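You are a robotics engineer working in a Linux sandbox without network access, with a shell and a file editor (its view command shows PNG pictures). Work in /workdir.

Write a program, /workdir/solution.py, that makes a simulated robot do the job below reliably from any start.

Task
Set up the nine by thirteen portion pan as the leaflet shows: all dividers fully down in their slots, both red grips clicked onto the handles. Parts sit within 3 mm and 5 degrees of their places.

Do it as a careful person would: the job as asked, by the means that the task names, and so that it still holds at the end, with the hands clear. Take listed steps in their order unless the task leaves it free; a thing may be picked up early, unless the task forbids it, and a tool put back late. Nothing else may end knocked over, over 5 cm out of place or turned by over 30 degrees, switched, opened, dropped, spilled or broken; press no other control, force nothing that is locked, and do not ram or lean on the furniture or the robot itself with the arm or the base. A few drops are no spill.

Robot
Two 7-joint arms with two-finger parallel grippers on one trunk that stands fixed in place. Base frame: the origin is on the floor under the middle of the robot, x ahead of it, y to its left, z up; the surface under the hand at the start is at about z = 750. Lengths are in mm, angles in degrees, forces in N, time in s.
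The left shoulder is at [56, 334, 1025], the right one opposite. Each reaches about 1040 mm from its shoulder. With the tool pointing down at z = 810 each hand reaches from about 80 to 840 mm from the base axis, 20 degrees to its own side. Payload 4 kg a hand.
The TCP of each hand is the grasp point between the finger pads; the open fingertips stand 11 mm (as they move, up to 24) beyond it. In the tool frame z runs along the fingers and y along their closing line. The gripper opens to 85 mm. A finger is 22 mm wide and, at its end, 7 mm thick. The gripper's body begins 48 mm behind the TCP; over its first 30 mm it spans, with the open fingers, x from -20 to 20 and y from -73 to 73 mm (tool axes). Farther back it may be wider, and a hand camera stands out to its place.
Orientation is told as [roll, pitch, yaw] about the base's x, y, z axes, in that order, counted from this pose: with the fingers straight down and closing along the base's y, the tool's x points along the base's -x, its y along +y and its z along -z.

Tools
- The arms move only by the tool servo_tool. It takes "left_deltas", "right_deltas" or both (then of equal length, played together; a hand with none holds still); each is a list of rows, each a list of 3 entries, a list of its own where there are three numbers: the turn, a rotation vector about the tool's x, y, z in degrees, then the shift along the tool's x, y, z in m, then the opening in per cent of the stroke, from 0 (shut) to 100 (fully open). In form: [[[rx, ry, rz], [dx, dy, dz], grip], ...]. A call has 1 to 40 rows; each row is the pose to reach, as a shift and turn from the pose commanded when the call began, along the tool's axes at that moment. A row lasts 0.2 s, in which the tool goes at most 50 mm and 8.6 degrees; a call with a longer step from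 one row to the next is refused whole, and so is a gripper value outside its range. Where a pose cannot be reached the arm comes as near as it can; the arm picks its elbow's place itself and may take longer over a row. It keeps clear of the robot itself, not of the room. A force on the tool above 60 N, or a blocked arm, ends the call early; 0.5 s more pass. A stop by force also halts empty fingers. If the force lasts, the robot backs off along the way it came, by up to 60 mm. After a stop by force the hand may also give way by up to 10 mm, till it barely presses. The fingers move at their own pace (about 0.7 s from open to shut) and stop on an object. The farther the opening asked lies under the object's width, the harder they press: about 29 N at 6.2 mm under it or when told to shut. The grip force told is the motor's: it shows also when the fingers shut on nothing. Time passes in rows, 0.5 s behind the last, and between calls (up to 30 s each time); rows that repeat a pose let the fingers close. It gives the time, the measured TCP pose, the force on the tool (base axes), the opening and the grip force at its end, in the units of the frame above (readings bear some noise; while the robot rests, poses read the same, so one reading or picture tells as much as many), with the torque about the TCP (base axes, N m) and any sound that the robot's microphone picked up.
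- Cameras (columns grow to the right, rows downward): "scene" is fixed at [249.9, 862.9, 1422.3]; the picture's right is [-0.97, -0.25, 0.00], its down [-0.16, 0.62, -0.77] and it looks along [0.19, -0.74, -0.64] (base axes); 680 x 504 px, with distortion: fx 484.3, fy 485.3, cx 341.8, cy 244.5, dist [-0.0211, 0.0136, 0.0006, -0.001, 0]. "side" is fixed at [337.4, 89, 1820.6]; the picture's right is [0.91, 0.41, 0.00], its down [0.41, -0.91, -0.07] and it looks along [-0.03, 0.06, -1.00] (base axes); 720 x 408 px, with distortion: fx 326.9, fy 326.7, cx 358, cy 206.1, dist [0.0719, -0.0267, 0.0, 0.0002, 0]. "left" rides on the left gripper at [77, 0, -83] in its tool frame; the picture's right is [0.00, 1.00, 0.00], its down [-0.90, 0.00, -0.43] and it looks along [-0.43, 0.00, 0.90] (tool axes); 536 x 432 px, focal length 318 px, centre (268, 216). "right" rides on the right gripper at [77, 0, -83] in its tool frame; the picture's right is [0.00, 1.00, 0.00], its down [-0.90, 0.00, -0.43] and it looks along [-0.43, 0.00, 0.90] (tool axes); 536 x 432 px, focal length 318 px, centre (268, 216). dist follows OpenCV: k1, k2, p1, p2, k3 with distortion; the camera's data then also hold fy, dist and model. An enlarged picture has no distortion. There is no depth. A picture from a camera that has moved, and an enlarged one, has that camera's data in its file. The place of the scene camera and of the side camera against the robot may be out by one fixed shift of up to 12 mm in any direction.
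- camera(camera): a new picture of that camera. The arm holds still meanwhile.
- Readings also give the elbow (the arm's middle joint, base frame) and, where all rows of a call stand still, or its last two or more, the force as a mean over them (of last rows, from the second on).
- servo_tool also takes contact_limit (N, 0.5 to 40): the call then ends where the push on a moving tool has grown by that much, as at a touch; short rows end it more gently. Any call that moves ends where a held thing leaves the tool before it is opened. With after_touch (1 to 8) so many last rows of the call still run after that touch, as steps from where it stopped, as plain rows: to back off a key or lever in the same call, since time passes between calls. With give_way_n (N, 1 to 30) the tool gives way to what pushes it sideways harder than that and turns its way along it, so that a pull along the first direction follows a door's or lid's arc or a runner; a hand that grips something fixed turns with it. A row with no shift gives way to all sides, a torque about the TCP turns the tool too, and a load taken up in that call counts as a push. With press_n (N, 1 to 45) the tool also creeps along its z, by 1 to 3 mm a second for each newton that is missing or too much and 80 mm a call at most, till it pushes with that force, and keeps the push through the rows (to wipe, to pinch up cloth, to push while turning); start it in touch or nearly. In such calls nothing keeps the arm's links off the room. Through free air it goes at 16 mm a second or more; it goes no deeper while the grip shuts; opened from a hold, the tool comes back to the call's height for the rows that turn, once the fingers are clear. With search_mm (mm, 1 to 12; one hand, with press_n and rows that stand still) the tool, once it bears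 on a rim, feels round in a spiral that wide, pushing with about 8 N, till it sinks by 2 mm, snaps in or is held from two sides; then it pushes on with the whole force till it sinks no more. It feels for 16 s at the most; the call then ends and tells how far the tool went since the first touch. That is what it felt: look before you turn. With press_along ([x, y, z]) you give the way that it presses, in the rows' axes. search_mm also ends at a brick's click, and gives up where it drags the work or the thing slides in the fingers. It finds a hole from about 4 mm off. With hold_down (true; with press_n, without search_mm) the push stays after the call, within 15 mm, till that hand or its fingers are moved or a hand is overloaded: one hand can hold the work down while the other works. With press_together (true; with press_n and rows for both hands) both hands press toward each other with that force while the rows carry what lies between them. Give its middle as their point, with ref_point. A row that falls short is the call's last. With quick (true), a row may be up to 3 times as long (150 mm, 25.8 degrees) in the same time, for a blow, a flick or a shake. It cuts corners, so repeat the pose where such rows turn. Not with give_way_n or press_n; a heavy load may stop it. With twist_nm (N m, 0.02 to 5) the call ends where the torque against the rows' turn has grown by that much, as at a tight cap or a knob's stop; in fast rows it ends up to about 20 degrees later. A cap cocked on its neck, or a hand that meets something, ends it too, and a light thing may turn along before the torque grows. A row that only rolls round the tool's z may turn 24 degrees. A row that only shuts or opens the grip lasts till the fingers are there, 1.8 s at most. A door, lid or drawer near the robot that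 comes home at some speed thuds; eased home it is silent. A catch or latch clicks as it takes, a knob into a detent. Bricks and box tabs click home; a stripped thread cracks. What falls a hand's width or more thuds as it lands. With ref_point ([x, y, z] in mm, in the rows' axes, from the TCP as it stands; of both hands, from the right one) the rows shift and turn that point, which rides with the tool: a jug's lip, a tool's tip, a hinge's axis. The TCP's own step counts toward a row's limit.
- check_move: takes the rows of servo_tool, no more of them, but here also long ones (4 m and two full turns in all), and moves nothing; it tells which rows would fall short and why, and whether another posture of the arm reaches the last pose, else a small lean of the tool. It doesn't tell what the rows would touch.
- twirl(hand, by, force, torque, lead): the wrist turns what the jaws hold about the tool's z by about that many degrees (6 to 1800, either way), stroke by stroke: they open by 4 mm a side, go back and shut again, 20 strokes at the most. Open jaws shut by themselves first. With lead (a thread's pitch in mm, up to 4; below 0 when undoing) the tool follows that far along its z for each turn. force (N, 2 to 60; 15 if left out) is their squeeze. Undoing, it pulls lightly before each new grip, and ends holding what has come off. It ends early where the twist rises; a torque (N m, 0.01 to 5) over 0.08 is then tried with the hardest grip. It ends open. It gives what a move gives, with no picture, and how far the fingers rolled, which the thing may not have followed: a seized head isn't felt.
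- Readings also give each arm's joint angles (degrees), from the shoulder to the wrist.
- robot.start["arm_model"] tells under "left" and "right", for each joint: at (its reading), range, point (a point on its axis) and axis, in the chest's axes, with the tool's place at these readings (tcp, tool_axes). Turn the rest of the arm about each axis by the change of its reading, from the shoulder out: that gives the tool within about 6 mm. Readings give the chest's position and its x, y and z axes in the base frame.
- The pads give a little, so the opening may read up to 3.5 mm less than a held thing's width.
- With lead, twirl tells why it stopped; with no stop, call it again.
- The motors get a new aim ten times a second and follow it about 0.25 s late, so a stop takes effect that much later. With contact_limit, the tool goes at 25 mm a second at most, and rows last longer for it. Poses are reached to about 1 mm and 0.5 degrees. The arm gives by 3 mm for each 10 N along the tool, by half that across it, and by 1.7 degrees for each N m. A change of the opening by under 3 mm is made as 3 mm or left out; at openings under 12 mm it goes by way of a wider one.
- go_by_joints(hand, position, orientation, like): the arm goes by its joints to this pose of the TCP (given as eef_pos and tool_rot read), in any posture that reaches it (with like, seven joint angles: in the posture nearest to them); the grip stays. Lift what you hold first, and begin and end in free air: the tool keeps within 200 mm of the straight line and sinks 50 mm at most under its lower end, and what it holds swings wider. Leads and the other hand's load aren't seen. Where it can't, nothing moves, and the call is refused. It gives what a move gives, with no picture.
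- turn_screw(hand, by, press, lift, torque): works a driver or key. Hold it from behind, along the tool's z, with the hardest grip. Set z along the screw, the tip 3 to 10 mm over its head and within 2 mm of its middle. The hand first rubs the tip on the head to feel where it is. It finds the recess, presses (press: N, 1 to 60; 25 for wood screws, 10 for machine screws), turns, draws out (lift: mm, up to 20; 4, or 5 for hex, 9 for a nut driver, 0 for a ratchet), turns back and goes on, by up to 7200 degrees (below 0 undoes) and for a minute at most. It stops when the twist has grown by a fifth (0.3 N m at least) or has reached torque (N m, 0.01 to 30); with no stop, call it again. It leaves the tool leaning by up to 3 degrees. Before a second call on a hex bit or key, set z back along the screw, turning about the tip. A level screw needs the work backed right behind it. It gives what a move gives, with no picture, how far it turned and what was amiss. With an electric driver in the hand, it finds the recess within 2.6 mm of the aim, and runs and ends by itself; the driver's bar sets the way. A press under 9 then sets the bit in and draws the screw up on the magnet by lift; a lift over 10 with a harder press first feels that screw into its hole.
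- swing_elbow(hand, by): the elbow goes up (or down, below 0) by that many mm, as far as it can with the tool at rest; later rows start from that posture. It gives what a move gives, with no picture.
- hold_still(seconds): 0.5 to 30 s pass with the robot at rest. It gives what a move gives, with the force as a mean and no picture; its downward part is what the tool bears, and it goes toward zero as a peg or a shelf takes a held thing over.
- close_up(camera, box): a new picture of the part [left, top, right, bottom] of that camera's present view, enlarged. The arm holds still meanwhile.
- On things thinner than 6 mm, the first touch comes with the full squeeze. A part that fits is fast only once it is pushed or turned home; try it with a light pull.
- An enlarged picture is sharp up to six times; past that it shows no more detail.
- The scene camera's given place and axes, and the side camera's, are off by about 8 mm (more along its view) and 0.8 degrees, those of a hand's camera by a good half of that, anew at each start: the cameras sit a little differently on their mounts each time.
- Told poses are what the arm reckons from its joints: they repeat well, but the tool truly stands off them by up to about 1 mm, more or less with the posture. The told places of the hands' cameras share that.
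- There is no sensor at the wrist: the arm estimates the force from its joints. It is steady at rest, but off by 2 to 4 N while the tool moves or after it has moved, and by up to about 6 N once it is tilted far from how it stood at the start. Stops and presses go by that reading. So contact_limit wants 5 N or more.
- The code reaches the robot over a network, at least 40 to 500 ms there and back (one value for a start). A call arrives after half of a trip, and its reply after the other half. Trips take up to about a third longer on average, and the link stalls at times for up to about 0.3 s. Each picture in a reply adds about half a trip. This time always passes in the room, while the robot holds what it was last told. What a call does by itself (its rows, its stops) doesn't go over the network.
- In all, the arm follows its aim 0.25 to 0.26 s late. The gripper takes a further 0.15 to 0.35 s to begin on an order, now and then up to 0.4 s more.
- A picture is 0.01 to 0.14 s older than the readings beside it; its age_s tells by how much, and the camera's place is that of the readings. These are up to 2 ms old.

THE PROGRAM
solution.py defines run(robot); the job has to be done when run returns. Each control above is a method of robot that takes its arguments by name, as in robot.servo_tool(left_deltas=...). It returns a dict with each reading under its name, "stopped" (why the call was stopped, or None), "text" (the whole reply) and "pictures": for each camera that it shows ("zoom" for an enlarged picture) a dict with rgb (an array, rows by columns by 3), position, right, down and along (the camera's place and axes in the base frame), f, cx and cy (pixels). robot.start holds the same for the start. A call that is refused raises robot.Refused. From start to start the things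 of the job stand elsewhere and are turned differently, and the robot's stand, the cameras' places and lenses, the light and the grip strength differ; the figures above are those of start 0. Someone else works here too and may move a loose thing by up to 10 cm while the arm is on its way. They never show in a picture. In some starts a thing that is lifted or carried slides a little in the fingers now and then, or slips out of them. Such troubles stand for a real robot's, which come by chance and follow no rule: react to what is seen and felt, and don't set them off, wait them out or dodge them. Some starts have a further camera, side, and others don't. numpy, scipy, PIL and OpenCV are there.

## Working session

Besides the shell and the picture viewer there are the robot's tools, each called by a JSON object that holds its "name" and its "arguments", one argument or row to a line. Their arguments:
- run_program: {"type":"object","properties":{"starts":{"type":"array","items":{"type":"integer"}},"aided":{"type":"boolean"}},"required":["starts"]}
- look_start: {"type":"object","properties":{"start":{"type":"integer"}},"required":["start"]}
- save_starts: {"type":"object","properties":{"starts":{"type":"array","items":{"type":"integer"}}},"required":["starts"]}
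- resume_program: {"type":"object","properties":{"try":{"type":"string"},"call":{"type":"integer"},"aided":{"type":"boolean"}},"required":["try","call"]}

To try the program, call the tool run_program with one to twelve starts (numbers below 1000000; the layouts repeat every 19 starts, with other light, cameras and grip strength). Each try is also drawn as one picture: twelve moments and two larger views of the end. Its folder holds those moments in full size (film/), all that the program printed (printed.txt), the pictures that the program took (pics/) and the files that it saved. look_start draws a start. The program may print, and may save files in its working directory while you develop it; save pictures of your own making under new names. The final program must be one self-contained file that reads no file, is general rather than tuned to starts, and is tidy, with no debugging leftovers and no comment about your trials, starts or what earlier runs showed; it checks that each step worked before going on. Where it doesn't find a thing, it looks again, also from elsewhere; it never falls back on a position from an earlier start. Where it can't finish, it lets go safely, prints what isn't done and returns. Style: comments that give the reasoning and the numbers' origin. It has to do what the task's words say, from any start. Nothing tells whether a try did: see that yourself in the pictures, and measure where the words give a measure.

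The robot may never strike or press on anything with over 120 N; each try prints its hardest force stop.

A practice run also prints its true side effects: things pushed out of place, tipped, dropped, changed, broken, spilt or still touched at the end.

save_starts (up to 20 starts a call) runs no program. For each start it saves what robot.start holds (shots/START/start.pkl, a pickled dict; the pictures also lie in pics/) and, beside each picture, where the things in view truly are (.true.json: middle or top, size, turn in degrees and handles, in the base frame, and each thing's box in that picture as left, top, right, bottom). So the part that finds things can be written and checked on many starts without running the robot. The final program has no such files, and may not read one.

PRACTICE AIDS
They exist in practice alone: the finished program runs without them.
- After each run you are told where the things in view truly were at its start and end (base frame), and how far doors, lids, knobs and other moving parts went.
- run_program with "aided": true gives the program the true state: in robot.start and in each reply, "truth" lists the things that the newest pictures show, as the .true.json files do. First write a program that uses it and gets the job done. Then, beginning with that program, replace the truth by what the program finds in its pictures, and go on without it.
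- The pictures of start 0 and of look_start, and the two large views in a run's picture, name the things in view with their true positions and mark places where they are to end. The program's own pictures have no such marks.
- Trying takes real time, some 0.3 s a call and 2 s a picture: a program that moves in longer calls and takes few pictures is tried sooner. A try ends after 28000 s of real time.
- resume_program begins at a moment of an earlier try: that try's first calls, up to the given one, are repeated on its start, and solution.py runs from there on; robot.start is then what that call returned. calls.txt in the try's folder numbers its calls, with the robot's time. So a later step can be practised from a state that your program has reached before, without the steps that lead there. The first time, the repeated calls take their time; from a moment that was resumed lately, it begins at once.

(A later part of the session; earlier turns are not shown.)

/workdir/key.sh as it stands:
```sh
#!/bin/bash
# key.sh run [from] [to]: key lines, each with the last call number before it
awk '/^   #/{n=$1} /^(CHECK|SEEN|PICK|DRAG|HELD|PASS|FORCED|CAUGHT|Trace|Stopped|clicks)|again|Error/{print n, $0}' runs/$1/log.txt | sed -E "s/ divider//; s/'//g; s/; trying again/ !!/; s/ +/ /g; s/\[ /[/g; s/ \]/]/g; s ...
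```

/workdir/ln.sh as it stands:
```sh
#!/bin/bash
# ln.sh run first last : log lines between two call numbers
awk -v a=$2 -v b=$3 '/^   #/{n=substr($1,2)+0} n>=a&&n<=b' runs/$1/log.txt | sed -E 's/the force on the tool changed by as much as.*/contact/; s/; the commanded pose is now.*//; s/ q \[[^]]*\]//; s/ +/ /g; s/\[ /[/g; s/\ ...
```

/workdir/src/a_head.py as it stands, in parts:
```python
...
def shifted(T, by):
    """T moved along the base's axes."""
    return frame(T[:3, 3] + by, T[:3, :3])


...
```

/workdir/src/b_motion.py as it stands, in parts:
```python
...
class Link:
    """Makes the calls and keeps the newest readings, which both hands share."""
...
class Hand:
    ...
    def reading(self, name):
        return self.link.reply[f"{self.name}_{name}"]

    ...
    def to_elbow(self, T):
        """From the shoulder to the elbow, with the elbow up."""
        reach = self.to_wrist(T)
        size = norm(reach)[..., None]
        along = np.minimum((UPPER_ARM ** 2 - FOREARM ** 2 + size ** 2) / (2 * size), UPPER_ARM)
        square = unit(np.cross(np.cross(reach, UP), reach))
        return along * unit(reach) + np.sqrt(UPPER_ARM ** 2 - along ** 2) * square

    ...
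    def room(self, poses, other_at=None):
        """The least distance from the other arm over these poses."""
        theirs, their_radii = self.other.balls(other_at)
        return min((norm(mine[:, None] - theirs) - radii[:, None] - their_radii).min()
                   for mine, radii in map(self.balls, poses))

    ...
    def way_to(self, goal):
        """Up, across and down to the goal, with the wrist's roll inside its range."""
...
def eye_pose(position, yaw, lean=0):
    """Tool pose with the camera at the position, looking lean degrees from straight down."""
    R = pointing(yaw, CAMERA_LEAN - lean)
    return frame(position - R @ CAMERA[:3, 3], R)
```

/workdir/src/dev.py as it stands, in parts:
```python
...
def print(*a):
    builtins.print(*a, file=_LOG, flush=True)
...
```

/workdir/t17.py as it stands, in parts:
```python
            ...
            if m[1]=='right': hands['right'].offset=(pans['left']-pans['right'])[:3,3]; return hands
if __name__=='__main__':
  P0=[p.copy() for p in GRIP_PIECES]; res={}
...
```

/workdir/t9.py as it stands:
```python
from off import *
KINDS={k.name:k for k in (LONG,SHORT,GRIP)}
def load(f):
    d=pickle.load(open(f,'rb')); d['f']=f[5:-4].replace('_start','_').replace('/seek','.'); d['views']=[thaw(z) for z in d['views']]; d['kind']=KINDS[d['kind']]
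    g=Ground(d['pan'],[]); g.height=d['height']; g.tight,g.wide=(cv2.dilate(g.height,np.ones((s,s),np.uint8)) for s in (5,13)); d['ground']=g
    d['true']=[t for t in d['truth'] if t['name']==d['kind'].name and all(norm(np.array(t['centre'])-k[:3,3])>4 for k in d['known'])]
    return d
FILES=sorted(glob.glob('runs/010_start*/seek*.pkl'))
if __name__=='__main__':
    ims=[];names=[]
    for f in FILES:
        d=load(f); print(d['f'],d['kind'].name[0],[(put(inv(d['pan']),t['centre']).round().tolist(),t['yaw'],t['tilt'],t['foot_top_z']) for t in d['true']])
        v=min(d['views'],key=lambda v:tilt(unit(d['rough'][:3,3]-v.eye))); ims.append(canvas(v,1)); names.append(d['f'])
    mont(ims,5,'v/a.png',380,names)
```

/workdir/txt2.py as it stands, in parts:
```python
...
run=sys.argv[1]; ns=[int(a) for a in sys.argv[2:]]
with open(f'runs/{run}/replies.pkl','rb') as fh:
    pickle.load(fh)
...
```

{"name": "run_program", "arguments": {
  "starts": [114,115,116,117,118,113],
  "aided": true
}}

```text
start 114: the program ran to its end; ended at 58 s after 22 calls; force stops 0; side effects: none; picture: runs/017_start114/film.png
truly, at the start (base frame, mm): portion pan middle [448.0, 162.0, 789.0], turned -89.0 degrees; long divider middle [392.0, 494.0, 793.0], turned 1.0 degrees; long divider middle [393.0, 454.0, 793.0], turned 1.0 degrees; long divider middle [394.0, 414.0, 793.0], turned 1.0 degrees; short divider middle [345.0, -90.0, 793.0], turned 1.0 degrees; short divider middle [345.0, -120.0, 793.0], turned 1.0 degrees; short divider middle [346.0, -150.0, 793.0], turned 1.0 degrees; short divider middle [346.0, -180.0, 793.0], turned 1.0 degrees; short divider middle [347.0, -210.0, 793.0], turned 1.0 degrees; short divider middle [347.0, -240.0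, 793.0], turned 1.0 degrees; silicone grip middle [260.0, 293.0, 771.0], turned -131.0 degrees; silicone grip middle [250.0, 74.0, 771.0], turned -130.0 degrees; beech pastry board middle [399.0, 139.0, 756.0], turned -89.0 degrees; long divider holder middle [393.0, 454.0, 773.0], turned -89.0 degrees; short divider holder middle [346.0, -165.0, 773.0], turned -89.0 degrees; pan leaflet middle [741.0, 198.0, 883.0], turned -99.0 degrees
truly, at the end (base frame, mm): portion pan middle [448.0, 162.0, 789.0], turned -89.0 degrees; long divider middle [392.0, 494.0, 793.0], turned 1.0 degrees; long divider middle [393.0, 454.0, 793.0], turned 1.0 degrees; long divider middle [394.0, 414.0, 793.0], turned 1.0 degrees; short divider middle [345.0, -90.0, 793.0], turned 1.0 degrees; short divider middle [345.0, -120.0, 793.0], turned 1.0 degrees; short divider middle [346.0, -150.0, 793.0], turned 1.0 degrees; short divider middle [346.0, -180.0, 793.0], turned 1.0 degrees; short divider middle [347.0, -210.0, 793.0], turned 1.0 degrees; short divider middle [347.0, -240.0, 793.0], turned 1.0 degrees; silicone grip middle [260.0, 293.0, 771.0], turned -131.0 degrees; silicone grip middle [250.0, 74.0, 771.0], turned -130.0 degrees; plastic measure middle [460.0, -584.0, 753.0], turned 178.0 degrees; long divider holder middle [393.0, 454.0, 773.0], turned -89.0 degrees; plastic measure middle [640.0, -561.0, 752.0], turned 10.0 degrees; plastic measure middle [620.0, -692.0, 753.0], turned -5.0 degrees
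Stopped, as the other arm is in the way of the right one. Not in place: 3 x long divider, 6 x short divider, 2 x grip.

start 115: the program ran to its end; ended at 1080 s after 535 calls; force stops 0; side effects: none; picture: runs/017_start115/film.png
truly, at the start (base frame, mm): portion pan middle [604.0, 19.0, 789.0], turned -90.0 degrees; long divider middle [554.0, 352.0, 793.0], turned 0.0 degrees; long divider middle [554.0, 312.0, 793.0], turned 0.0 degrees; long divider middle [554.0, 272.0, 793.0], turned 0.0 degrees; short divider middle [496.0, -231.0, 793.0], turned 0.0 degrees; short divider middle [496.0, -261.0, 793.0], turned 0.0 degrees; short divider middle [496.0, -291.0, 793.0], turned 0.0 degrees; short divider middle [496.0, -321.0, 793.0], turned 0.0 degrees; short divider middle [496.0, -351.0, 793.0], turned 0.0 degrees; short divider middle [496.0, -381.0, 793.0], turned 0.0 degrees; silicone grip middle [386.0, 35.0, 771.0], turned 167.0 degrees; silicone grip middle [419.0, -88.0, 771.0], turned 0.0 degrees; short divider holder middle [496.0, -306.0, 773.0], turned -90.0 degrees; beech pastry board middle [554.0, -3.0, 756.0], turned -90.0 degrees; long divider holder middle [554.0, 312.0, 773.0], turned -90.0 degrees
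truly, at the end (base frame, mm): portion pan middle [605.0, 19.0, 789.0], turned -90.0 degrees; long divider middle [548.0, 19.0, 789.0], turned -90.0 degrees; long divider middle [605.0, 19.0, 789.0], turned -90.0 degrees; long divider middle [663.0, 19.0, 789.0], turned -90.0 degrees; short divider middle [606.0, 137.0, 789.0], turned 0.0 degrees; short divider middle [606.0, 90.0, 789.0], turned 0.0 degrees; short divider middle [605.0, 43.0, 789.0], turned 0.0 degrees; short divider middle [605.0, -5.0, 789.0], turned 0.0 degrees; short divider middle [605.0, -52.0, 789.0], turned 0.0 degrees; short divider middle [605.0, -99.0, 789.0], turned 0.0 degrees; silicone grip middle [606.0, 219.0, 812.0], turned 90.0 degrees; silicone grip middle [605.0, -181.0, 812.0], turned -90.0 degrees; plastic measure middle [610.0, -684.0, 753.0], turned 178.0 degrees; short divider holder middle [496.0, -310.0, 773.0], turned -90.0 degrees; long divider holder middle [554.0, 312.0, 773.0], turned -90.0 degrees
a long divider slipped out of the left hand; trying again
the right hand did not get to [ 540.  -11. 1034.]; trying again
a short divider slipped out of the right hand; trying again
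a short divider slipped out of the right hand; trying again
a grip slipped out of the left hand; trying again
All nine dividers are down in their slots and both grips have clicked on.

start 116: the program ran to its end; ended at 1136 s after 544 calls; force stops 0; side effects: none; picture: runs/017_start116/film.png
truly, at the start (base frame, mm): portion pan middle [492.0, 10.0, 789.0], turned -90.0 degrees; long divider middle [443.0, 343.0, 793.0], turned 0.0 degrees; long divider middle [443.0, 303.0, 793.0], turned 0.0 degrees; long divider middle [443.0, 263.0, 793.0], turned 0.0 degrees; short divider middle [384.0, -240.0, 793.0], turned 0.0 degrees; short divider middle [383.0, -270.0, 793.0], turned 0.0 degrees; short divider middle [383.0, -300.0, 793.0], turned 0.0 degrees; short divider middle [383.0, -330.0, 793.0], turned 0.0 degrees; short divider middle [383.0, -360.0, 793.0], turned 0.0 degrees; short divider middle [383.0, -390.0, 793.0], turned 0.0 degrees; silicone grip middle [288.0, 75.0, 771.0], turned 24.0 degrees; silicone grip middle [295.0, -31.0, 771.0], turned -100.0 degrees; short divider holder middle [383.0, -315.0, 773.0], turned -90.0 degrees; beech pastry board middle [442.0, -12.0, 756.0], turned -90.0 degrees; pan leaflet middle [747.0, -22.0, 883.0], turned -90.0 degrees; long divider holder middle [443.0, 303.0, 773.0], turned -90.0 degrees
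truly, at the end (base frame, mm): portion pan middle [493.0, 10.0, 789.0], turned -90.0 degrees; long divider middle [436.0, 10.0, 789.0], turned -90.0 degrees; long divider middle [493.0, 10.0, 789.0], turned -90.0 degrees; long divider middle [550.0, 10.0, 789.0], turned -90.0 degrees; short divider middle [493.0, 127.0, 789.0], turned 0.0 degrees; short divider middle [494.0, 80.0, 789.0], turned 0.0 degrees; short divider middle [494.0, 33.0, 789.0], turned 0.0 degrees; short divider middle [493.0, -14.0, 789.0], turned 0.0 degrees; short divider middle [493.0, -61.0, 789.0], turned 0.0 degrees; short divider middle [493.0, -108.0, 789.0], turned 0.0 degrees; silicone grip middle [494.0, 210.0, 812.0], turned 90.0 degrees; silicone grip middle [492.0, -190.0, 812.0], turned -90.0 degrees; plastic measure middle [510.0, -734.0, 753.0], turned 178.0 degrees; short divider holder middle [383.0, -316.0, 773.0], turned -90.0 degrees; plastic measure middle [690.0, -710.0, 752.0], turned 10.0 degrees; long divider holder middle [443.0, 302.0, 773.0], turned -90.0 degrees
a long divider slipped out of the left hand; trying again
a short divider slipped out of the right hand; trying again
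a short divider slipped out of the right hand; trying again
a short divider slipped out of the right hand; trying again
a grip slipped out of the right hand; trying again
the left hand did not get to [ 429.   39. 1034.]; trying again
All nine dividers are down in their slots and both grips have clicked on.

start 117: the program ran to its end; ended at 1410 s after 601 calls; force stops 0; side effects: none; picture: runs/017_start117/film.png
truly, at the start (base frame, mm): portion pan middle [450.0, 94.0, 789.0], turned -90.0 degrees; long divider middle [400.0, 427.0, 793.0], turned 0.0 degrees; long divider middle [400.0, 387.0, 793.0], turned 0.0 degrees; long divider middle [400.0, 347.0, 793.0], turned 0.0 degrees; short divider middle [342.0, -156.0, 793.0], turned 0.0 degrees; short divider middle [342.0, -186.0, 793.0], turned 0.0 degrees; short divider middle [342.0, -216.0, 793.0], turned 0.0 degrees; short divider middle [342.0, -246.0, 793.0], turned 0.0 degrees; short divider middle [342.0, -276.0, 793.0], turned 0.0 degrees; short divider middle [343.0, -306.0, 793.0], turned 0.0 degrees; silicone grip middle [240.0, 180.0, 771.0], turned 140.0 degrees; silicone grip middle [253.0, 5.0, 771.0], turned 137.0 degrees; short divider holder middle [342.0, -231.0, 773.0], turned -90.0 degrees; beech pastry board middle [400.0, 72.0, 756.0], turned -90.0 degrees; long divider holder middle [400.0, 387.0, 773.0], turned -90.0 degrees; pan leaflet middle [744.0, 179.0, 883.0], turned -85.0 degrees
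truly, at the end (base frame, mm): portion pan middle [451.0, 95.0, 789.0], turned -90.0 degrees; long divider middle [394.0, 95.0, 789.0], turned -90.0 degrees; long divider middle [451.0, 95.0, 789.0], turned -90.0 degrees; long divider middle [508.0, 95.0, 789.0], turned -90.0 degrees; short divider middle [451.0, 212.0, 789.0], turned 0.0 degrees; short divider middle [451.0, 166.0, 789.0], turned 0.0 degrees; short divider middle [451.0, 118.0, 789.0], turned 0.0 degrees; short divider middle [452.0, 71.0, 789.0], turned 0.0 degrees; short divider middle [451.0, 24.0, 789.0], turned 0.0 degrees; short divider middle [451.0, -24.0, 789.0], turned 0.0 degrees; silicone grip middle [451.0, 295.0, 812.0], turned 90.0 degrees; silicone grip middle [451.0, -105.0, 812.0], turned 90.0 degrees; plastic measure middle [460.0, -584.0, 753.0], turned 178.0 degrees; long divider holder middle [400.0, 388.0, 773.0], turned -90.0 degrees; plastic measure middle [640.0, -560.0, 752.0], turned 10.0 degrees; plastic measure middle [620.0, -692.0, 753.0], turned -5.0 degrees
a long divider slipped out of the left hand; trying again
a short divider slipped out of the right hand; trying again
a short divider slipped out of the right hand; trying again
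a grip slipped out of the left hand; trying again
All nine dividers are down in their slots and both grips have clicked on.

start 118: the program ran to its end; ended at 1441 s after 643 calls; force stops 0; side effects: none; picture: runs/017_start118/film.png
truly, at the start (base frame, mm): portion pan middle [599.0, -41.0, 789.0], turned -90.0 degrees; long divider middle [549.0, 292.0, 793.0], turned 0.0 degrees; long divider middle [549.0, 252.0, 793.0], turned 0.0 degrees; long divider middle [549.0, 212.0, 793.0], turned 0.0 degrees; short divider middle [491.0, -291.0, 793.0], turned 0.0 degrees; short divider middle [491.0, -321.0, 793.0], turned 0.0 degrees; short divider middle [491.0, -351.0, 793.0], turned 0.0 degrees; short divider middle [491.0, -381.0, 793.0], turned 0.0 degrees; short divider middle [491.0, -411.0, 793.0], turned 0.0 degrees; short divider middle [491.0, -441.0, 793.0], turned 0.0 degrees; silicone grip middle [397.0, 99.0, 771.0], turned -16.0 degrees; silicone grip middle [448.0, -135.0, 771.0], turned 13.0 degrees; long divider holder middle [549.0, 252.0, 773.0], turned -90.0 degrees; beech pastry board middle [549.0, -63.0, 756.0], turned -90.0 degrees; short divider holder middle [491.0, -366.0, 773.0], turned -90.0 degrees; pan leaflet middle [862.0, -93.0, 883.0], turned -90.0 degrees
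truly, at the end (base frame, mm): portion pan middle [599.0, -42.0, 789.0], turned -90.0 degrees; long divider middle [542.0, -42.0, 789.0], turned -90.0 degrees; long divider middle [599.0, -42.0, 789.0], turned -90.0 degrees; long divider middle [657.0, -42.0, 789.0], turned -90.0 degrees; short divider middle [600.0, 76.0, 789.0], turned 0.0 degrees; short divider middle [599.0, 28.0, 789.0], turned 0.0 degrees; short divider middle [600.0, -18.0, 789.0], turned 0.0 degrees; short divider middle [600.0, -66.0, 789.0], turned 0.0 degrees; short divider middle [508.0, -304.0, 768.0], turned -3.0 degrees; short divider middle [492.0, -486.0, 793.0], turned -3.0 degrees; silicone grip middle [397.0, 99.0, 771.0], turned -16.0 degrees; silicone grip middle [448.0, -135.0, 771.0], turned 13.0 degrees; short divider holder middle [497.0, -409.0, 773.0], turned -93.0 degrees; plastic measure middle [610.0, -734.0, 753.0], turned 178.0 degrees
a long divider slipped out of the left hand; trying again
a short divider slipped out of the right hand; trying again
a short divider slipped out of the right hand; trying again
the right hand did not get to [ 492. -261.  854.]; trying again
the left hand did not get to [ 447. -249.  831.]; trying again
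the fingers missed the short divider; trying again
the left hand did not get to [ 440. -255.  831.]; trying again
the right hand did not get to [ 535.  -70. 1034.]; trying again
the fingers missed the short divider; trying again
the fingers missed the short divider; trying again
the left hand did not get to [ 462. -269.  831.]; trying again
the fingers missed the short divider; trying again
the right hand did not get to [ 476. -277.  836.]; trying again
Stopped, as the fingers missed the short divider. Not in place: 0 x long divider, 2 x short divider, 2 x grip.

start 113: the program ran to its end; ended at 2276 s after 817 calls; force stops 0; side effects: none; picture: runs/017_start113/film.png
truly, at the start (base frame, mm): portion pan middle [507.0, 190.0, 789.0], turned -90.0 degrees; long divider middle [457.0, 523.0, 793.0], turned 0.0 degrees; long divider middle [457.0, 483.0, 793.0], turned 0.0 degrees; long divider middle [457.0, 443.0, 793.0], turned 0.0 degrees; short divider middle [399.0, -60.0, 793.0], turned 0.0 degrees; short divider middle [399.0, -90.0, 793.0], turned 0.0 degrees; short divider middle [399.0, -120.0, 793.0], turned 0.0 degrees; short divider middle [399.0, -150.0, 793.0], turned 0.0 degrees; short divider middle [399.0, -180.0, 793.0], turned 0.0 degrees; short divider middle [399.0, -210.0, 793.0], turned 0.0 degrees; silicone grip middle [306.0, 273.0, 771.0], turned 127.0 degrees; silicone grip middle [314.0, 134.0, 771.0], turned -29.0 degrees; beech pastry board middle [457.0, 168.0, 756.0], turned -90.0 degrees; long divider holder middle [457.0, 483.0, 773.0], turned -90.0 degrees; short divider holder middle [399.0, -135.0, 773.0], turned -90.0 degrees; pan leaflet middle [770.0, 132.0, 883.0], turned -92.0 degrees
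truly, at the end (base frame, mm): portion pan middle [507.0, 190.0, 789.0], turned -90.0 degrees; long divider middle [450.0, 189.0, 789.0], turned -90.0 degrees; long divider middle [508.0, 189.0, 789.0], turned -90.0 degrees; long divider middle [565.0, 189.0, 789.0], turned -90.0 degrees; short divider middle [507.0, 307.0, 789.0], turned 0.0 degrees; short divider middle [390.0, -39.0, 768.0], turned -2.0 degrees; short divider middle [398.0, -131.0, 793.0], turned -2.0 degrees; short divider middle [397.0, -162.0, 793.0], turned -2.0 degrees; short divider middle [396.0, -192.0, 793.0], turned -2.0 degrees; short divider middle [395.0, -222.0, 793.0], turned -2.0 degrees; silicone grip middle [306.0, 273.0, 771.0], turned 127.0 degrees; silicone grip middle [314.0, 134.0, 771.0], turned -29.0 degrees; long divider holder middle [457.0, 483.0, 773.0], turned -90.0 degrees; plastic measure middle [510.0, -534.0, 753.0], turned 178.0 degrees; plastic measure middle [670.0, -642.0, 753.0], turned -5.0 degrees; plastic measure middle [690.0, -510.0, 752.0], turned 10.0 degrees
a long divider slipped out of the left hand; trying again
the right hand did not get to [ 357. -136. 1038.]; trying again
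a short divider slipped out of the left hand; trying again
the right hand did not get to [388.  -1. 848.]; trying again
the short divider is caught under something; trying again
the right hand did not get to [ 357. -165. 1038.]; trying again
a short divider slipped out of the right hand; trying again
the right hand did not get to [356. -19. 836.]; trying again
the fingers missed the short divider; trying again
the fingers missed the short divider; trying again
the right hand did not get to [ 444.  160. 1034.]; trying again
the fingers missed the short divider; trying again
the left hand did not get to [ 444.  220. 1034.]; trying again
Stopped, as the short divider can't be taken where it lies. Not in place: 0 x long divider, 5 x short divider, 2 x grip.
```

```bash
cd /workdir && ./ln.sh 017_start114 14 24; echo; grep -n "did not get" -B7 runs/017_start115/log.txt | sed -E 's/the force on the tool changed by as much as.*/contact/; s/; the commanded pose is now.*//; s/ q \[[^]]*\]//; s/ +/ /g; s/\[ /[/g' | cut -c1-150; ./key.sh 017_start118 | tail -42
```

```text
 #14 36s l [420. 600.5 1059.8] [0 0 180] F [-2 -1 1] w 85.3 
 #15 40s l [421.5 192.3 1004.4] [0 25 90] F [0 0 -2] w 85.3 
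 #16 camera left 
left lens [-0.5 2.5 1.9 0.3 -0.1 0.1 -0.1] [448.7 163.1] 0.8208450383847188
 #17 46s r [434.4 33.7 1033.7] [0 25 -180] F [0 -3 1] w 85.3 
 #18 camera right 
 #19 50s l [420.5 600.6 1059.5] [0 0 180] F [-1 -2 -1] w 85.3 
 #20 52s r [438. 123. 965.8] [0 11 -180] F [1 -3 2] w 85.3 
 #21 camera right 
 #22 58s r [420.1 -600.5 1060.8] [0 0 180] F [2 0 0] w 85.3 
Stopped, as the other arm is in the way of the right one. Not in place: 3 x long divider, 6 x short divider, 2 x grip.
cpu 2

209- #161 334s l se [547.6 156.4 886.3] [0 0 90] F [0 2 1] w 0.0 
210- #162 337s l se [547.5 156.4 841.4] [0 0 89] F [-2 0 2] w 0.0 {'contact_limit': 8} 
211- #163 340s l se [548. 156.5 836.1] [0 0 89] F [-1 0 2] w 0.0 {'contact_limit': 8} ["stopped in row 12 (left hand): contact
212-PRESS left 137.0 0.1
213- #164 341s l se [546.8 156.7 885.4] [0 0 89] F [0 2 -2] w 0.0 
214- #165 348s r se [540.3 -10.6 1037.6] [0 26 180] F [1 1 1] w 85.3 
215- #166 349s r se [540.2 -10.8 1037.8] [0 26 180] F [1 1 1] w 85.3 
216:the right hand did not get to [540. -11. 1034.]; trying again
#43 a long slipped out of the left hand !!
#61 SEEN long [5.1 49.7 33.5] x [-0.3 0.9 0.2] z [-0.9 -0.3 -0.1] 0.76 err [-1 1 -1] tilt 93
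#61 PICK long left [603.8 10.1 795.5] {roll 90 along 0 lean 0 depth 11 skew 0}
#77 HELD [-0.3 -1.2 -0.1] [0.4 -0.1 0.3] 0.69 err [-1 0 0] tilt 30
#77 PASS right {roll 0 along -47 lean 0 depth 25 skew 0}
#259 FORCED DROP row 4 of 14
#260 a short slipped out of the right hand !!
#279 SEEN short [-69.5 -172. 54.2] x [-1. -0.3 -0.] z [-0.3 0.9 0.1] 0.82 err [-1 1 0] tilt 83
#279 PICK short right [529. -212.4 816.2] {roll 0 along 80 lean 0 depth 25 skew -30}
#351 FORCED DROP row 4 of 13
#352 a short slipped out of the right hand !!
#371 SEEN short [-64.7 -220.9 5.4] x [-1. -0. 0.] z [-0. 1. -0.2] 0.79 err [-1 0 -1] tilt 100
#371 DRAG right [0.2 27.5 -5.5] 0 [-44. -1.1 0.]
#380 the right hand did not get to [492. -261. 854.] !!
#397 SEEN short [-110.9 -222.3 5.2] x [-1. -0. -0.] z [-0. 1. -0.2] 0.82 err [-1 1 0] tilt 101
#399 PICK short left [487.6 -263. 767.2] {roll -90 along 12 lean 35 depth 2 skew 0}
#409 the left hand did not get to [447. -249. 831.] !!
#430 SEEN short [-107. -227.3 5.6] x [-1. 0. -0.] z [0. 1. -0.2] 0.82 err [0 1 0] tilt 102
#432 PICK short left [491.6 -268.4 767.6] {roll -90 along 18 lean -35 depth 2 skew 0}
#440 the fingers missed the short !!
#458 SEEN short [-106.2 -228.6 5.4] x [1. -0. -0.] z [0. 1. -0.2] 0.82 err [-1 0 -1] tilt 102
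#460 PICK short left [492.5 -269.6 767.4] {roll 90 along -26 lean 35 depth 2 skew 0}
#470 the left hand did not get to [440. -255. 831.] !!
#472 the right hand did not get to [535. -70. 1034.] !!
#492 SEEN short [-102.5 -236.3 5.3] x [-1. 0. -0.] z [0. 1. -0.2] 0.82 err [-1 1 -1] tilt 102
#494 PICK short left [496.5 -277.4 767.3] {roll -90 along 18 lean 35 depth 2 skew 0}
#503 the fingers missed the short !!
#520 SEEN short [-100. -241.2 5.] x [-1. 0. 0.] z [0. 1. -0.2] 0.81 err [-1 1 -1] tilt 102
#523 PICK short left [498.8 -282.1 767.] {roll -90 along 18 lean -35 depth 2 skew 0}
#531 the fingers missed the short !!
#548 SEEN short [-98.3 -242.8 5.1] x [-1. 0. 0.] z [0. 1. -0.2] 0.81 err [-1 1 -1] tilt 102
#550 PICK short left [500.6 -283.7 767.1] {roll -90 along 12 lean 35 depth 2 skew 0}
#560 the left hand did not get to [462. -269. 831.] !!
#578 SEEN short [-95.3 -248.9 5.2] x [-1. 0. -0.] z [0. 1. -0.2] 0.79 err [-2 1 -1] tilt 102
#581 PICK short left [503.5 -290. 767.2] {roll -90 along 12 lean -35 depth 2 skew 0}
#589 the fingers missed the short !!
#606 SEEN short [-92.3 -255.4 5.1] x [-1. 0. -0.] z [0. 1. -0.2] 0.81 err [-1 1 -1] tilt 102
#606 PICK short right [506.3 -296.6 767.1] {roll -90 along 12 lean 25 depth 2 skew 0}
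#616 the right hand did not get to [476. -277. 836.] !!
#632 SEEN short [-91.6 -258.8 5.2] x [1. -0.1 0.] z [0.1 1. -0.2] 0.81 err [-1 1 -1] tilt 102
#632 PICK short right [507.6 -300.2 767.2] {roll 90 along -12 lean -25 depth 2 skew 0}
#642 Stopped as the fingers missed the short. Not in place 0 x long divider 2 x short divider 2 x grip.
```

```bash
cd /workdir && ./ln.sh 017_start118 372 381 130; echo; ./ln.sh 017_start118 400 410 130;  echo; ./ln.sh 017_start118 433 440 130
```

```text
 #372 768s r [422.7 -602.6 1060.1] [0 0 180] F [-2 -1 0] w 85.2 
 #373 775s r go [422.1 -603.1 1059.5] [0 0 180] F [-2 0 1] w 85.2 
 #374 780s r [536. -264.3 855.4] [0 0 -89] F [-1 0 -1] w 0.0 
 #375 781s r [536.3 -264.3 816. ] [0 0 -89] F [0 0 0] w 0.0 
 #376 784s r [535.5 -264. 794.5] [0 0 -89] F [0 -1 1] w 0.0 cl6 ["stopped in row 13 (right hand): contact
 #377 786s r [535.7 -263.9 794. ] [0 0 -89] F [-3 -1 10] w 0.0 {'press_n': 10} 
 #378 789s r [494.3 -263.9 794. ] [1 0 -88] F [4 2 9] w 0.0 {'press_n': 10} 
 #379 790s r [490. -265.8 847.6] [0 0 -89] F [0 0 0] w 0.0 
 #380 791s r [489.8 -265.6 846.8] [0 0 -89] F [0 0 0] w 0.0 
the right hand did not get to [492. -261. 854.]; trying again
 #381 796s r [537.7 -73.2 1033.9] [0 25 -180] F [-2 0 0] w 85.2 

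 #400 835s r [422.8 -602.2 1060.2] [0 0 -180] F [-2 0 0] w 85.2 
 #401 839s l [440.7 -248.6 832.5] [14 34 -172] F [0 -1 0] w 56.4 
 #402 camera left 
last look [-0.3 0.1 0.4] 0.8 [0.8]
 #403 840s l [463.9 -254.7 801.3] [14 34 -172] F [0 0 1] w 56.4 
 #404 843s l [472.6 -257.8 790.5] [14 34 -172] F [0 1 4] w 56.4 cl7 ["stopped in row 11 (left hand): contact
 #405 845s l [473.2 -258.8 790.2] [14 34 -172] F [-4 2 7] w 57.2 {'press_n': 10} 
 #406 847s l [476.3 -257.7 791.2] [15 34 -172] F [-2 5 9] w 35.6 {'press_n': 10} 
 #407 850s l [476.5 -256.9 791.6] [15 34 -172] F [1 -1 1] w 56.0 
 #408 851s l [447. -249.4 825.1] [14 34 -172] F [-2 -1 0] w 56.0 
 #409 852s l [447.1 -249.6 824.9] [14 34 -172] F [-1 -1 0] w 56.0 
the left hand did not get to [447. -249. 831.]; trying again
 #410 857s r [534.3 -70.5 1035.9] [0 26 -180] F [-3 -1 1] w 85.2 

 #433 926s l [438.5 -253.3 834.4] [-15 -34 8] F [-1 0 0] w 56.0 ['stops so far: 1']
 #434 camera left 
last look [0.5 -0.1 -0.2] 0.77 [0.7]
 #435 928s l [460.2 -260.7 802.4] [-15 -34 8] F [0 -1 -1] w 56.0 ['stops so far: 1']
 #436 931s l [469.8 -263.8 790.6] [-15 -34 8] F [-1 1 2] w 56.4 cl7 ['stops so far: 1', "stopped in row 12 (left hand): contact
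 #437 933s l [470.7 -264.8 790.2] [-14 -34 8] F [-5 4 7] w 56.8 {'press_n': 10} ['stops so far: 1']
 #438 935s l [472. -265.3 793.3] [-14 -34 8] F [-1 1 1] w 37.2 {'press_n': 10} ['stops so far: 1', 'stopped in row 5 (left hand): 
 #439 936s l [472.8 -265.9 792.9] [-14 -34 8] F [0 -1 2] w 56.4 ['stops so far: 1']
 #440 938s l [443.7 -257.3 832.8] [-15 -34 8] F [4 -2 0] w 56.4 ['stops so far: 1']
the fingers missed the short divider; trying again
```

```bash
cd /workdir && cat off.py; cat t12.py | head -40; grep -E "^   #(19|20|22) " runs/017_start114/log.txt | cut -c1-150
```

```text
import glob,pickle,sys,time,os
from rp import *
for f in ['a_head','a_parts','b_motion','c_view','d_plates','d_seek','e_grips','f_plan']:
    if os.path.exists(f'src/{f}.py'): exec(compile(open(f'src/{f}.py').read(),f,'exec'))
np.set_printoptions(legacy="1.25",precision=2,suppress=True,linewidth=200)
class FakeHand:
    def __init__(s,name): s.name=name; s.lens=np.zeros(7); s.offset=np.zeros(3); s.side=1 if name=='left' else -1
def oldview(f,hands):
    d=pickle.load(open(f,'rb')); h=hands[d['hand']]; h.pose=frame(d['p']+h.offset,d['R']); h.width=d['w']; v=View(d['pic'],h); v.truth=d['truth']; v.tool=h.pose; return v
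def newview(rec,hands):
    name,pic,o=rec
    for n,h in hands.items():
        h.pose=frame(o[n+'_eef_pos']+h.offset,Rotation.from_euler('xyz',o[n+'_tool_rot'],degrees=True).as_matrix()@TOOL_DOWN); h.width=o[n+'_grip_width']
    v=View(pic,hands[name]); v.truth=o.get('truth'); v.tool=hands[name].pose; return v
def two(): return {n:FakeHand(n) for n in ('left','right')}
def xyy(T): return None if T is None else np.r_[T[:2,3],bearing(T[:3,0])]
def canvas(v,k=2,gam=.7):
    im=(255*(v.rgb[...,::-1]/255)**gam).astype(np.uint8); im[v.open==0]=im[v.open==0]//2+np.array([0,40,0],np.uint8); return cv2.resize(im,None,fx=k,fy=k,interpolation=cv2.INTER_CUBIC)
def dots(im,px,k=2,col=(0,0,255),r=1):
    for p in px:
        if abs(p).max()<5000: cv2.circle(im,tuple(np.round(((p+.5)*k-.5)*16).astype(int)),int(r*16),col,-1,cv2.LINE_AA,4)
def six(A,B): D=inv(A)@B; return np.r_[D[:3,3],turn_vector(D[:3,:3])]
def thaw(z):
    h=FakeHand(z['name']); h.lens=z['lens']; h.offset=z['offset']; h.pose=z['told']@frame([0,0,-900]); h.width=85
    v=View(dict(rgb=z['rgb'],position=z['told'][:3,3],right=z['told'][:3,0],down=z['told'][:3,1],along=z['told'][:3,2],f=z['f'],cx=z['centre'][0]+.5,cy=z['centre'][1]+.5),h); v.open=z['open']; return v
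from t9 import *
s=pickle.load(open('shots/0/start.pkl','rb'))
class R: start=s
link=Link(R); L,Rr=Hand(link,'left'),Hand(link,'right'); L.other,Rr.other=Rr,L
exec(open('t10.py').read().split('for f in FILES')[0])
P=pickle.load(open('v/parts.pkl','rb')) if os.path.exists('v/parts.pkl') else {}
class H: pass
for f in FILES:
    d=load(f); kind=d['kind']; pan=d['pan']; run=d['f'].split('.')[0]
    if f not in P:
        P[f]=seek_divider(kind,d['views'],d['rough'],boxes(d)+prev.get(run,[]))[0]
        if P[f][2,2]<.98: prev.setdefault(run,[]).append(put(P[f],kind.corners))
        pickle.dump(P,open('v/parts.pkl','wb'))
    part=P[f]; t=time.time()
    B=[put(pan@s,LONG.corners) for s in LONG.slots] if kind is SHORT else [put(k,kind.corners) for k in d['known'] if abs(put(inv(pan),k[:3,3])[1])<50]
    y0,dy,x0=(253,40,-50) if kind is LONG else (-250,-30,-108)
    rack=[pan@level([x0,y0+dy*k,31],0) for k in range(len(kind.slots))]
    B+=[put(p,kind.corners) for p in rack[1:] if gap(p,part)[0]>28 and (put(inv(pan),part[:3,3])[1]-put(inv(pan),p[:3,3])[1])*dy<0]+rack_blocks(kind,rack[-1]@(HALF_TURN if kind is LONG else np.eye(4)))
    G=Ground(pan,B); g=choose_grasp([L,Rr],kind,part,pan@kind.slots[1],G); h=g and g.hold
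    out=g and (g.hand.name,'roll',h.roll,'along',h.along,'lean',h.lean,'depth',h.depth,'skew',round(g.skew),'risk',grasp_risk(g,part@g.pose,G))
    if g:
        k=H(); k.pose=part@g.pose; k.held=inv(g.pose); k.load=kind; k.width=h.width; out=(*out,'out',way_out(k,G)[-1:])
    else:
        try: hand,tool,w,sh=choose_drag([L,Rr],kind,part,G); out=('DRAG',hand.name,put(inv(part),tool[:3,3]).round(),w,sh.round())
        except Trouble as e: out=e
    print(d['f'],kind.name[0],put(inv(pan),part[:3,3]).round().astype(int),'pitch',round(np.degrees(np.arcsin(part[2,0]))),'up',round(tilt(-part[:3,2])),out,round(time.time()-t,1))
   #19 50s l se [ 420.5  600.6 1059.5] [  0   0 180] F [-1 -2 -1] w 85.3 q [  2  28  64  81 -25  86  61]  
   #20 52s r se [438.  123.  965.8] [   0   11 -180] F [ 1 -3  2] w 85.3 q [ 41  40 -28  69  28  71 -70]  
   #22 58s r se [ 420.1 -600.5 1060.8] [  0   0 180] F [2 0 0] w 85.3 q [-47  20 -14  80   5  81  33]  
```

```bash
cd /workdir && cat > t19.py <<'E'
from off import *
def replies(run):
    out={}
    with open(f'runs/{run}/replies.pkl','rb') as fh:
        start=pickle.load(fh)
        while True:
            try: r=pickle.load(fh)
            except Exception: break
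            if r[0]!='refused': out[r[0]]=r[3]
    return start,out
def hands_at(start,reply):
    class R: pass
    R.start=start; link=Link(R); link.reply=reply
    L,Rr=Hand(link,'left'),Hand(link,'right'); L.other,Rr.other=Rr,L; return L,Rr
if __name__=='__main__':
    s,o=replies('017_start114'); L,R=hands_at(s,o[22])
    print(L.reading('elbow'),L.shoulder+L.to_elbow(L.pose))
    goal=eye_pose(np.array([448.7-20,163.1+90,762+380]),180,0)
    print(R.room([goal]),R.room(R.way_to(goal)),R.room([goal],L.home),R.room(R.way_to(goal),L.home),R.room(R.way_to(goal),shifted(L.home,[30,-150,0])))
E
python t19.py; ./key.sh 017_start113 | tail -40 | grep -v "did not get"
```

```text
[260.9, 331.0, 1394.8] [ 173.15  415.02 1421.5 ]
-22.937220060437667 -22.937220060437696 75.24364835076503 75.24364835076503 56.54298717424271
#384 SEEN short [-113.7 -336. 32.6] x [-1. 0. 0.] z [-0. -0.5 -0.9] 0.52 err [0 15 2] tilt 6
#396 SEEN short [-250.9 268. -8.6] x [0. 1. 0.] z [1. -0. 0.2] 0.43 err [-251 149 -36] tilt 0
#406 SEEN short [15.2 372.8 0.8] x [1. 0. -0.] z [-0. 1. -0.1] 0.48 err [14 256 -26] tilt 0
#417 SEEN short [17.1 373.4 -1.7] x [1. 0. -0.] z [0. -1. 0.] 0.44 err [16 256 -29] tilt 0
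#428 SEEN short [-112.1 -345.8 62.6] x [-1. 0. -0.] z [0. 0.9 -0.4] 0.45 err [2 5 32] tilt 6
#444 SEEN short [-266.4 -189.9 9.7] x [0. -1. 0.] z [-0.1 0. 1.] 0.45 err [-147 37 4] tilt 102
#456 SEEN short [-120. -228.4 5.5] x [1. -0. 0.] z [0. 1. -0.2] 0.72 err [0 0 0] tilt 102
#456 DRAG right [0.2 -14.6 -23.9] 0 [115.9 -3.6 0.]
#479 SEEN short [-112.1 -420.7 22.4] x [-1. 0. 0.] z [0. 0.2 1.] 0.46 err [4 -10 -9] tilt 5
#491 SEEN short [-284. -183.9 -2.6] x [0. -1. 0.] z [0.8 -0. -0.7] 0.45 err [-164 43 -9] tilt 102
#504 SEEN short [-274.3 -110.4 5.6] x [0. -1. -0.] z [-0.5 -0. 0.9] 0.45 err [-155 117 0] tilt 102
#514 SEEN short [14.7 373.1 0.6] x [-1. -0. 0.] z [-0. 1. -0.1] 0.48 err [14 256 -26] tilt 0
#525 SEEN short [16.9 373.5 -2.] x [1. 0. -0.] z [-0. 1. -0.] 0.47 err [16 256 -29] tilt 0
#538 SEEN short [-207.7 -87.8 -0.1] x [0. -1. -0.] z [1. 0. 0.1] 0.4 err [-89 140 -6] tilt 102
#554 SEEN short [-266.4 -77.4 8.3] x [-0. 1. -0.] z [0.2 -0. -1.] 0.45 err [-147 150 2] tilt 102
#556 PICK short left [523. 563.5 760.] {roll 90 along 45 lean 35 depth 2 skew 0}
#565 the fingers missed the short !!
#583 SEEN short [-204.1 169.7 59.] x [0. -1. 0.] z [0.2 0. 1.] 0.47 err [-203 53 32] tilt 0
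#596 SEEN short [-245. -142.7 0.6] x [-0. -1. -0.] z [0.7 -0. 0.7] 0.49 err [-127 87 -5] tilt 102
#606 SEEN short [-282.9 -207.4 -4.] x [-0. -1. -0.] z [0.8 0. -0.6] 0.44 err [-165 22 -10] tilt 102
#617 SEEN short [-271.5 -178.2 4.2] x [-0. -1. 0.] z [0.5 -0. -0.9] 0.45 err [-154 51 -2] tilt 102
#644 SEEN short [-269.1 -102.4 6.] x [0. -1. 0.] z [-0.4 0. 0.9] 0.42 err [-151 127 0] tilt 102
#656 SEEN short [-219.2 -88.7 18.8] x [0. 1. 0.] z [-0.4 0. -0.9] 0.44 err [-101 141 13] tilt 102
#668 SEEN short [11.2 372.5 1.5] x [1. -0. 0.] z [0. 1. -0.1] 0.46 err [13 256 -26] tilt 0
#678 SEEN short [14.9 373.9 -2.7] x [-1. -0. 0.] z [-0. 1. -0.] 0.46 err [16 257 -30] tilt 0
#689 SEEN short [-277.6 -44.3 63.7] x [-0. 1. -0.] z [0. 0. 1.] 0.42 err [-160 185 58] tilt 102
#702 SEEN short [-265.7 -15.8 7.9] x [-0. 1. -0.] z [-0.2 0. 1.] 0.45 err [-148 214 2] tilt 102
#702 PICK short left [523.3 564. 759.3] {roll -90 along -36 lean 15 depth 2 skew 0}
#711 the fingers missed the short !!
#732 SEEN short [-246.1 164.8 -7.6] x [-0. 1. -0.] z [0.9 0. 0.5] 0.48 err [-245 48 -35] tilt 0
#744 SEEN short [-229. -87.6 21.5] x [-0. -1. -0.] z [0. -0. 1.] 0.42 err [-111 142 15] tilt 102
#755 SEEN short [-218.8 219.2 18.6] x [0. 1. -0.] z [0.4 -0. 0.9] 0.44 err [-218 103 -8] tilt 0
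#769 SEEN short [-245.6 -71.5 -0.5] x [0. -1. 0.] z [0.7 0. 0.7] 0.44 err [-128 158 -7] tilt 102
#780 SEEN short [13. 372.4 0.6] x [-1. 0. 0.] z [0. 1. -0.1] 0.48 err [14 256 -26] tilt 0
#791 SEEN short [15.1 373.2 -1.8] x [-1. -0. 0.] z [-0. 1. -0.1] 0.48 err [16 257 -29] tilt 0
#803 SEEN short [-109.2 -324.9 28.2] x [-1. 0. 0.] z [0. 0. 1.] 0.51 err [1 -3 -3] tilt 4
#816 SEEN short [-265.2 -15.4 7.8] x [-0. 1. -0.] z [-0.2 0. 1.] 0.45 err [-147 214 2] tilt 102
#816 Stopped as the short cant be taken where it lies. Not in place 0 x long divider 5 x short divider 2 x grip.
```

```bash
cd /workdir && ./key.sh 017_start113 | head -22; awk '/^   #/{n=$1} /^RACK/{printf "%s %s/%s; ", n, $4, $6}' runs/017_start113/log.txt; ls runs/017_start113/*.pkl | xargs -n1 basename | tr '\n' ' '; cat src/d_seek.py
```

```text
#80 FORCED DROP row 5 of 17
#81 a long slipped out of the left hand !!
#102 SEEN long [-44.8 156.4 53.2] x [-0.8 0.6 0.] z [-0.6 -0.8 -0.] 0.81 err [0 1 -2] tilt 92
#102 PICK long left [462.8 346.6 815.2] {roll 0 along -14 lean -20 depth 25 skew 30}
#169 the right hand did not get to [357. -136. 1038.] !!
#218 FORCED DROP row 0 of 14
#219 a short slipped out of the left hand !!
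#240 SEEN short [-95.2 -208.4 2.3] x [-1. -0. 0.] z [-0. 1. 0.] 0.72 err [1 0 1] tilt 90
#240 DRAG right [0. 28. 0.] 0 [-27.8 15.8 0.]
#247 the right hand did not get to [388. -1. 848.] !!
#267 SEEN short [-122.9 -191.8 0.9] x [-1. -0. -0.] z [-0. 1. 0.] 0.73 err [1 0 0] tilt 90
#267 PICK short right [386.4 -3. 762.9] {roll -90 along 18 lean 35 depth 2 skew 0}
#276 the short is caught under something !!
#280 the right hand did not get to [357. -165. 1038.] !!
#299 SEEN short [-127.2 -223.8 5.1] x [1. -0. 0.] z [0. 1. -0.2] 0.75 err [1 -1 -1] tilt 101
#299 PICK short right [382.7 -34.9 767.1] {roll 90 along -12 lean 35 depth 2 skew 0}
#306 a short slipped out of the right hand !!
#327 SEEN short [-122.8 -227.6 5.2] x [1. -0. 0.] z [0. 1. -0.2] 0.75 err [1 -1 -1] tilt 102
#327 PICK short right [387.1 -38.6 767.2] {roll 90 along -12 lean 25 depth 2 skew 0}
#336 the right hand did not get to [356. -19. 836.] !!
#357 SEEN short [-121. -228.7 5.3] x [-1. 0. -0.] z [0. 1. -0.2] 0.76 err [1 -1 -1] tilt 102
#357 PICK short right [388.9 -39.6 767.3] {roll -90 along 18 lean -25 depth 2 skew 0}
#27 6/6; #32 3/3; #38 3/3; #73 2/2; #88 1/1; #136 1/1; #175 6/6; #210 5/5; #226 4/4; #251 4/4; #285 4/4; #312 4/4; #340 4/4; #369 4/4; #466 4/4; #569 4/4; #626 4/4; #718 4/4; plan0102.pkl plan0240.pkl plan0267.pkl plan0299.pkl plan0327.pkl plan0357.pkl plan0456.pkl plan0554.pkl plan0617.pkl plan0702.pkl plan0816.pkl replies.pkl seek0102.pkl seek0240.pkl seek0267.pkl seek0299.pkl seek0327.pkl seek0357.pkl seek0384.pkl seek0396.pkl seek0406.pkl seek0417.pkl seek0428.pkl seek0444.pkl seek0456.pkl seek0479.pkl seek0491.pkl seek0504.pkl seek0514.pkl seek0525.pkl seek0538.pkl seek0554.pkl seek0583.pkl seek0596.pkl seek0606.pkl seek0617.pkl seek0644.pkl seek0656.pkl seek0668.pkl seek0678.pkl seek0689.pkl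 seek0702.pkl seek0732.pkl seek0744.pkl seek0755.pkl seek0769.pkl seek0780.pkl seek0791.pkl seek0803.pkl seek0816.pkl 
def segments(view):
    """The straight edges in a picture, as the rays through their two ends."""
    root = np.sqrt(view.rgb + 4)
    images = (root.mean(2) * 15.5, np.clip(100 + 30 * (root[..., 0] - root[..., 2]), 0, 255))
    found = [cv2.createLineSegmentDetector().detect(image.astype(np.uint8))[0] for image in images]
    ends = np.concatenate([np.zeros((0, 2, 2))] + [lines.reshape(-1, 2, 2) for lines in found if lines is not None])
    return view.rays(ends[(norm(ends[:, 0] - ends[:, 1]) > 28) & view.shows(ends.mean(1))])


def edges_in_space(views, near):
    """Middles and directions of the lines near this point that two of the views have in common."""
    lines = []
    for (first, rays), (second, others) in itertools.combinations([(view, segments(view)) for view in views], 2):
        # Each edge and its camera span a plane; the ends of the one are carried onto the plane of the other.
        planes, other_planes = (unit(np.cross(r[:, 0], r[:, 1])) for r in (rays, others))
        i, j = np.nonzero(np.abs(planes @ other_planes.T) < np.cos(np.radians(12)))
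        depths = (other_planes[j] @ (second.eye - first.eye))[:, None] / (rays[i] * other_planes[j, None]).sum(-1)
        ends = first.eye + rays[i] * depths[..., None]
        along = unit(others[j, 1] - others[j, 0])[:, None]
        here, there = (np.sort((r * along).sum(-1), 1) for r in (unit(ends - second.eye), others[j]))
        shared = np.minimum(here[:, 1], there[:, 1]) - np.maximum(here[:, 0], there[:, 0])
        good = ((shared * FOCAL > 20) & (depths > 0).all(1) & (norm(ends.mean(1) - near) < 300)
                & (ends[..., 2] > TABLE_Z - 5).all(1) & (np.abs(ends[..., 2] - near[2]) < 130).all(1))
        lines.append(np.stack([ends.mean(1), unit(ends[:, 1] - ends[:, 0])], 1)[good])
    return np.concatenate(lines)


def line_support(views, middles, directions, places, weights):
    """The mean edge strength at these places along each line; the views count with their weights."""
    points = (middles[:, None] + directions[:, None] * places[:, None]).astype(np.float32)
    total, count = 0, 0
    for view, weight in zip(views, weights):
        pixels = view.pixels(points)
        seen = view.shows(pixels) * weight
        total, count = total + seen * edge_strength(view, pixels, unit(np.gradient(pixels, axis=1))), count + seen
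    return total / np.maximum(count, 0.6 * len(views))


def long_edges(kind, views, near):
    """Edges as long as the divider: each one's strength and a pose with x along it, the plainest first."""
    middles, directions = edges_in_space(views, near).transpose(1, 0, 2)
    places = span(-2.4, 2.4, 1 / 15) * kind.half
    support = line_support(views, middles, directions, places, np.ones(len(views)))
    # The edges of board and table run on past both ends.
    window = np.r_[[-0.025] * 6, 0, [1 / 31] * 31, 0, [-0.025] * 6]
    support = ndimage.correlate1d(support, window, 1, mode="constant")
    middles, scores = middles + directions * places[support.argmax(1), None], support.max(1)
    edges = []
    while scores.size and scores.max() > 0.2 and len(edges) < 30:
        k = scores.argmax()
        across = unit(np.cross(UP + 0.01 * Y, directions[k]))
        edges.append((scores[k], frame(middles[k], np.array([directions[k], across, np.cross(directions[k], across)]).T)))
        ends = middles[:, None] + directions[:, None] * [[-60], [60]] - middles[k]
        scores = scores * (norm(np.cross(ends, directions[k])).max(1) > 3.5)
    return edges


def seek_divider(kind, plain_views, rough, known):
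    """The pose of a divider that lies in any way near the rough one, and its match.

    The edges of the known boxes are left out, for a wall of the pan looks much like a divider.
    """
    views = [view.without_edges(known) for view in plain_views]
    sheets, rolls = [], span(0, 358.5, 1.5)
    for strength, edge in long_edges(kind, views, rough[:3, 3]):
        # The other long edge lies anywhere round the first, but not under the table.
        poses = variants(edge, grid([0], [0], [0], rolls, [0], [0])) @ frame(UP * HALF_HEIGHT)
        others = poses[:, :3, 3] + poses[:, :3, 2] * HALF_HEIGHT
        second = line_support(views, others, poses[:, :3, 0], np.linspace(-1, 1, 31) * kind.half,
                              [broadside(poses, view) for view in views]).mean(1) * (others[:, 2] > TABLE_Z - 5)
        sheets += [(strength + 0.5 * second[k], poses[k]) for k in leaders(rolls[:, None], second, 7, 6)]
    tries = []
    for _, sheet in sorted(sheets, key=lambda item: -item[0])[:50]:
        # The ends and notches are slid along both.
        poses = variants(sheet, grid(span(-50, 50, 1), [0], [0], (0, 180), [0], [0]))
        pose = poses[match(kind, poses, views, ~kind.lengthwise).argmax()]
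        tries.append((match(kind, pose[None], views)[0], pose))
    spread = np.array([1, 1, 1, 2, 0.4, 0.4])
    fits = [refine(kind, pose, views, spread, 7, 80) for _, pose in sorted(tries, key=lambda item: -item[0])[:8]]
    pose, score = max(fits + [(rough, 0)], key=lambda fit: fit[1])
    return polish(kind, pose, plain_views, spread / 2), score
```

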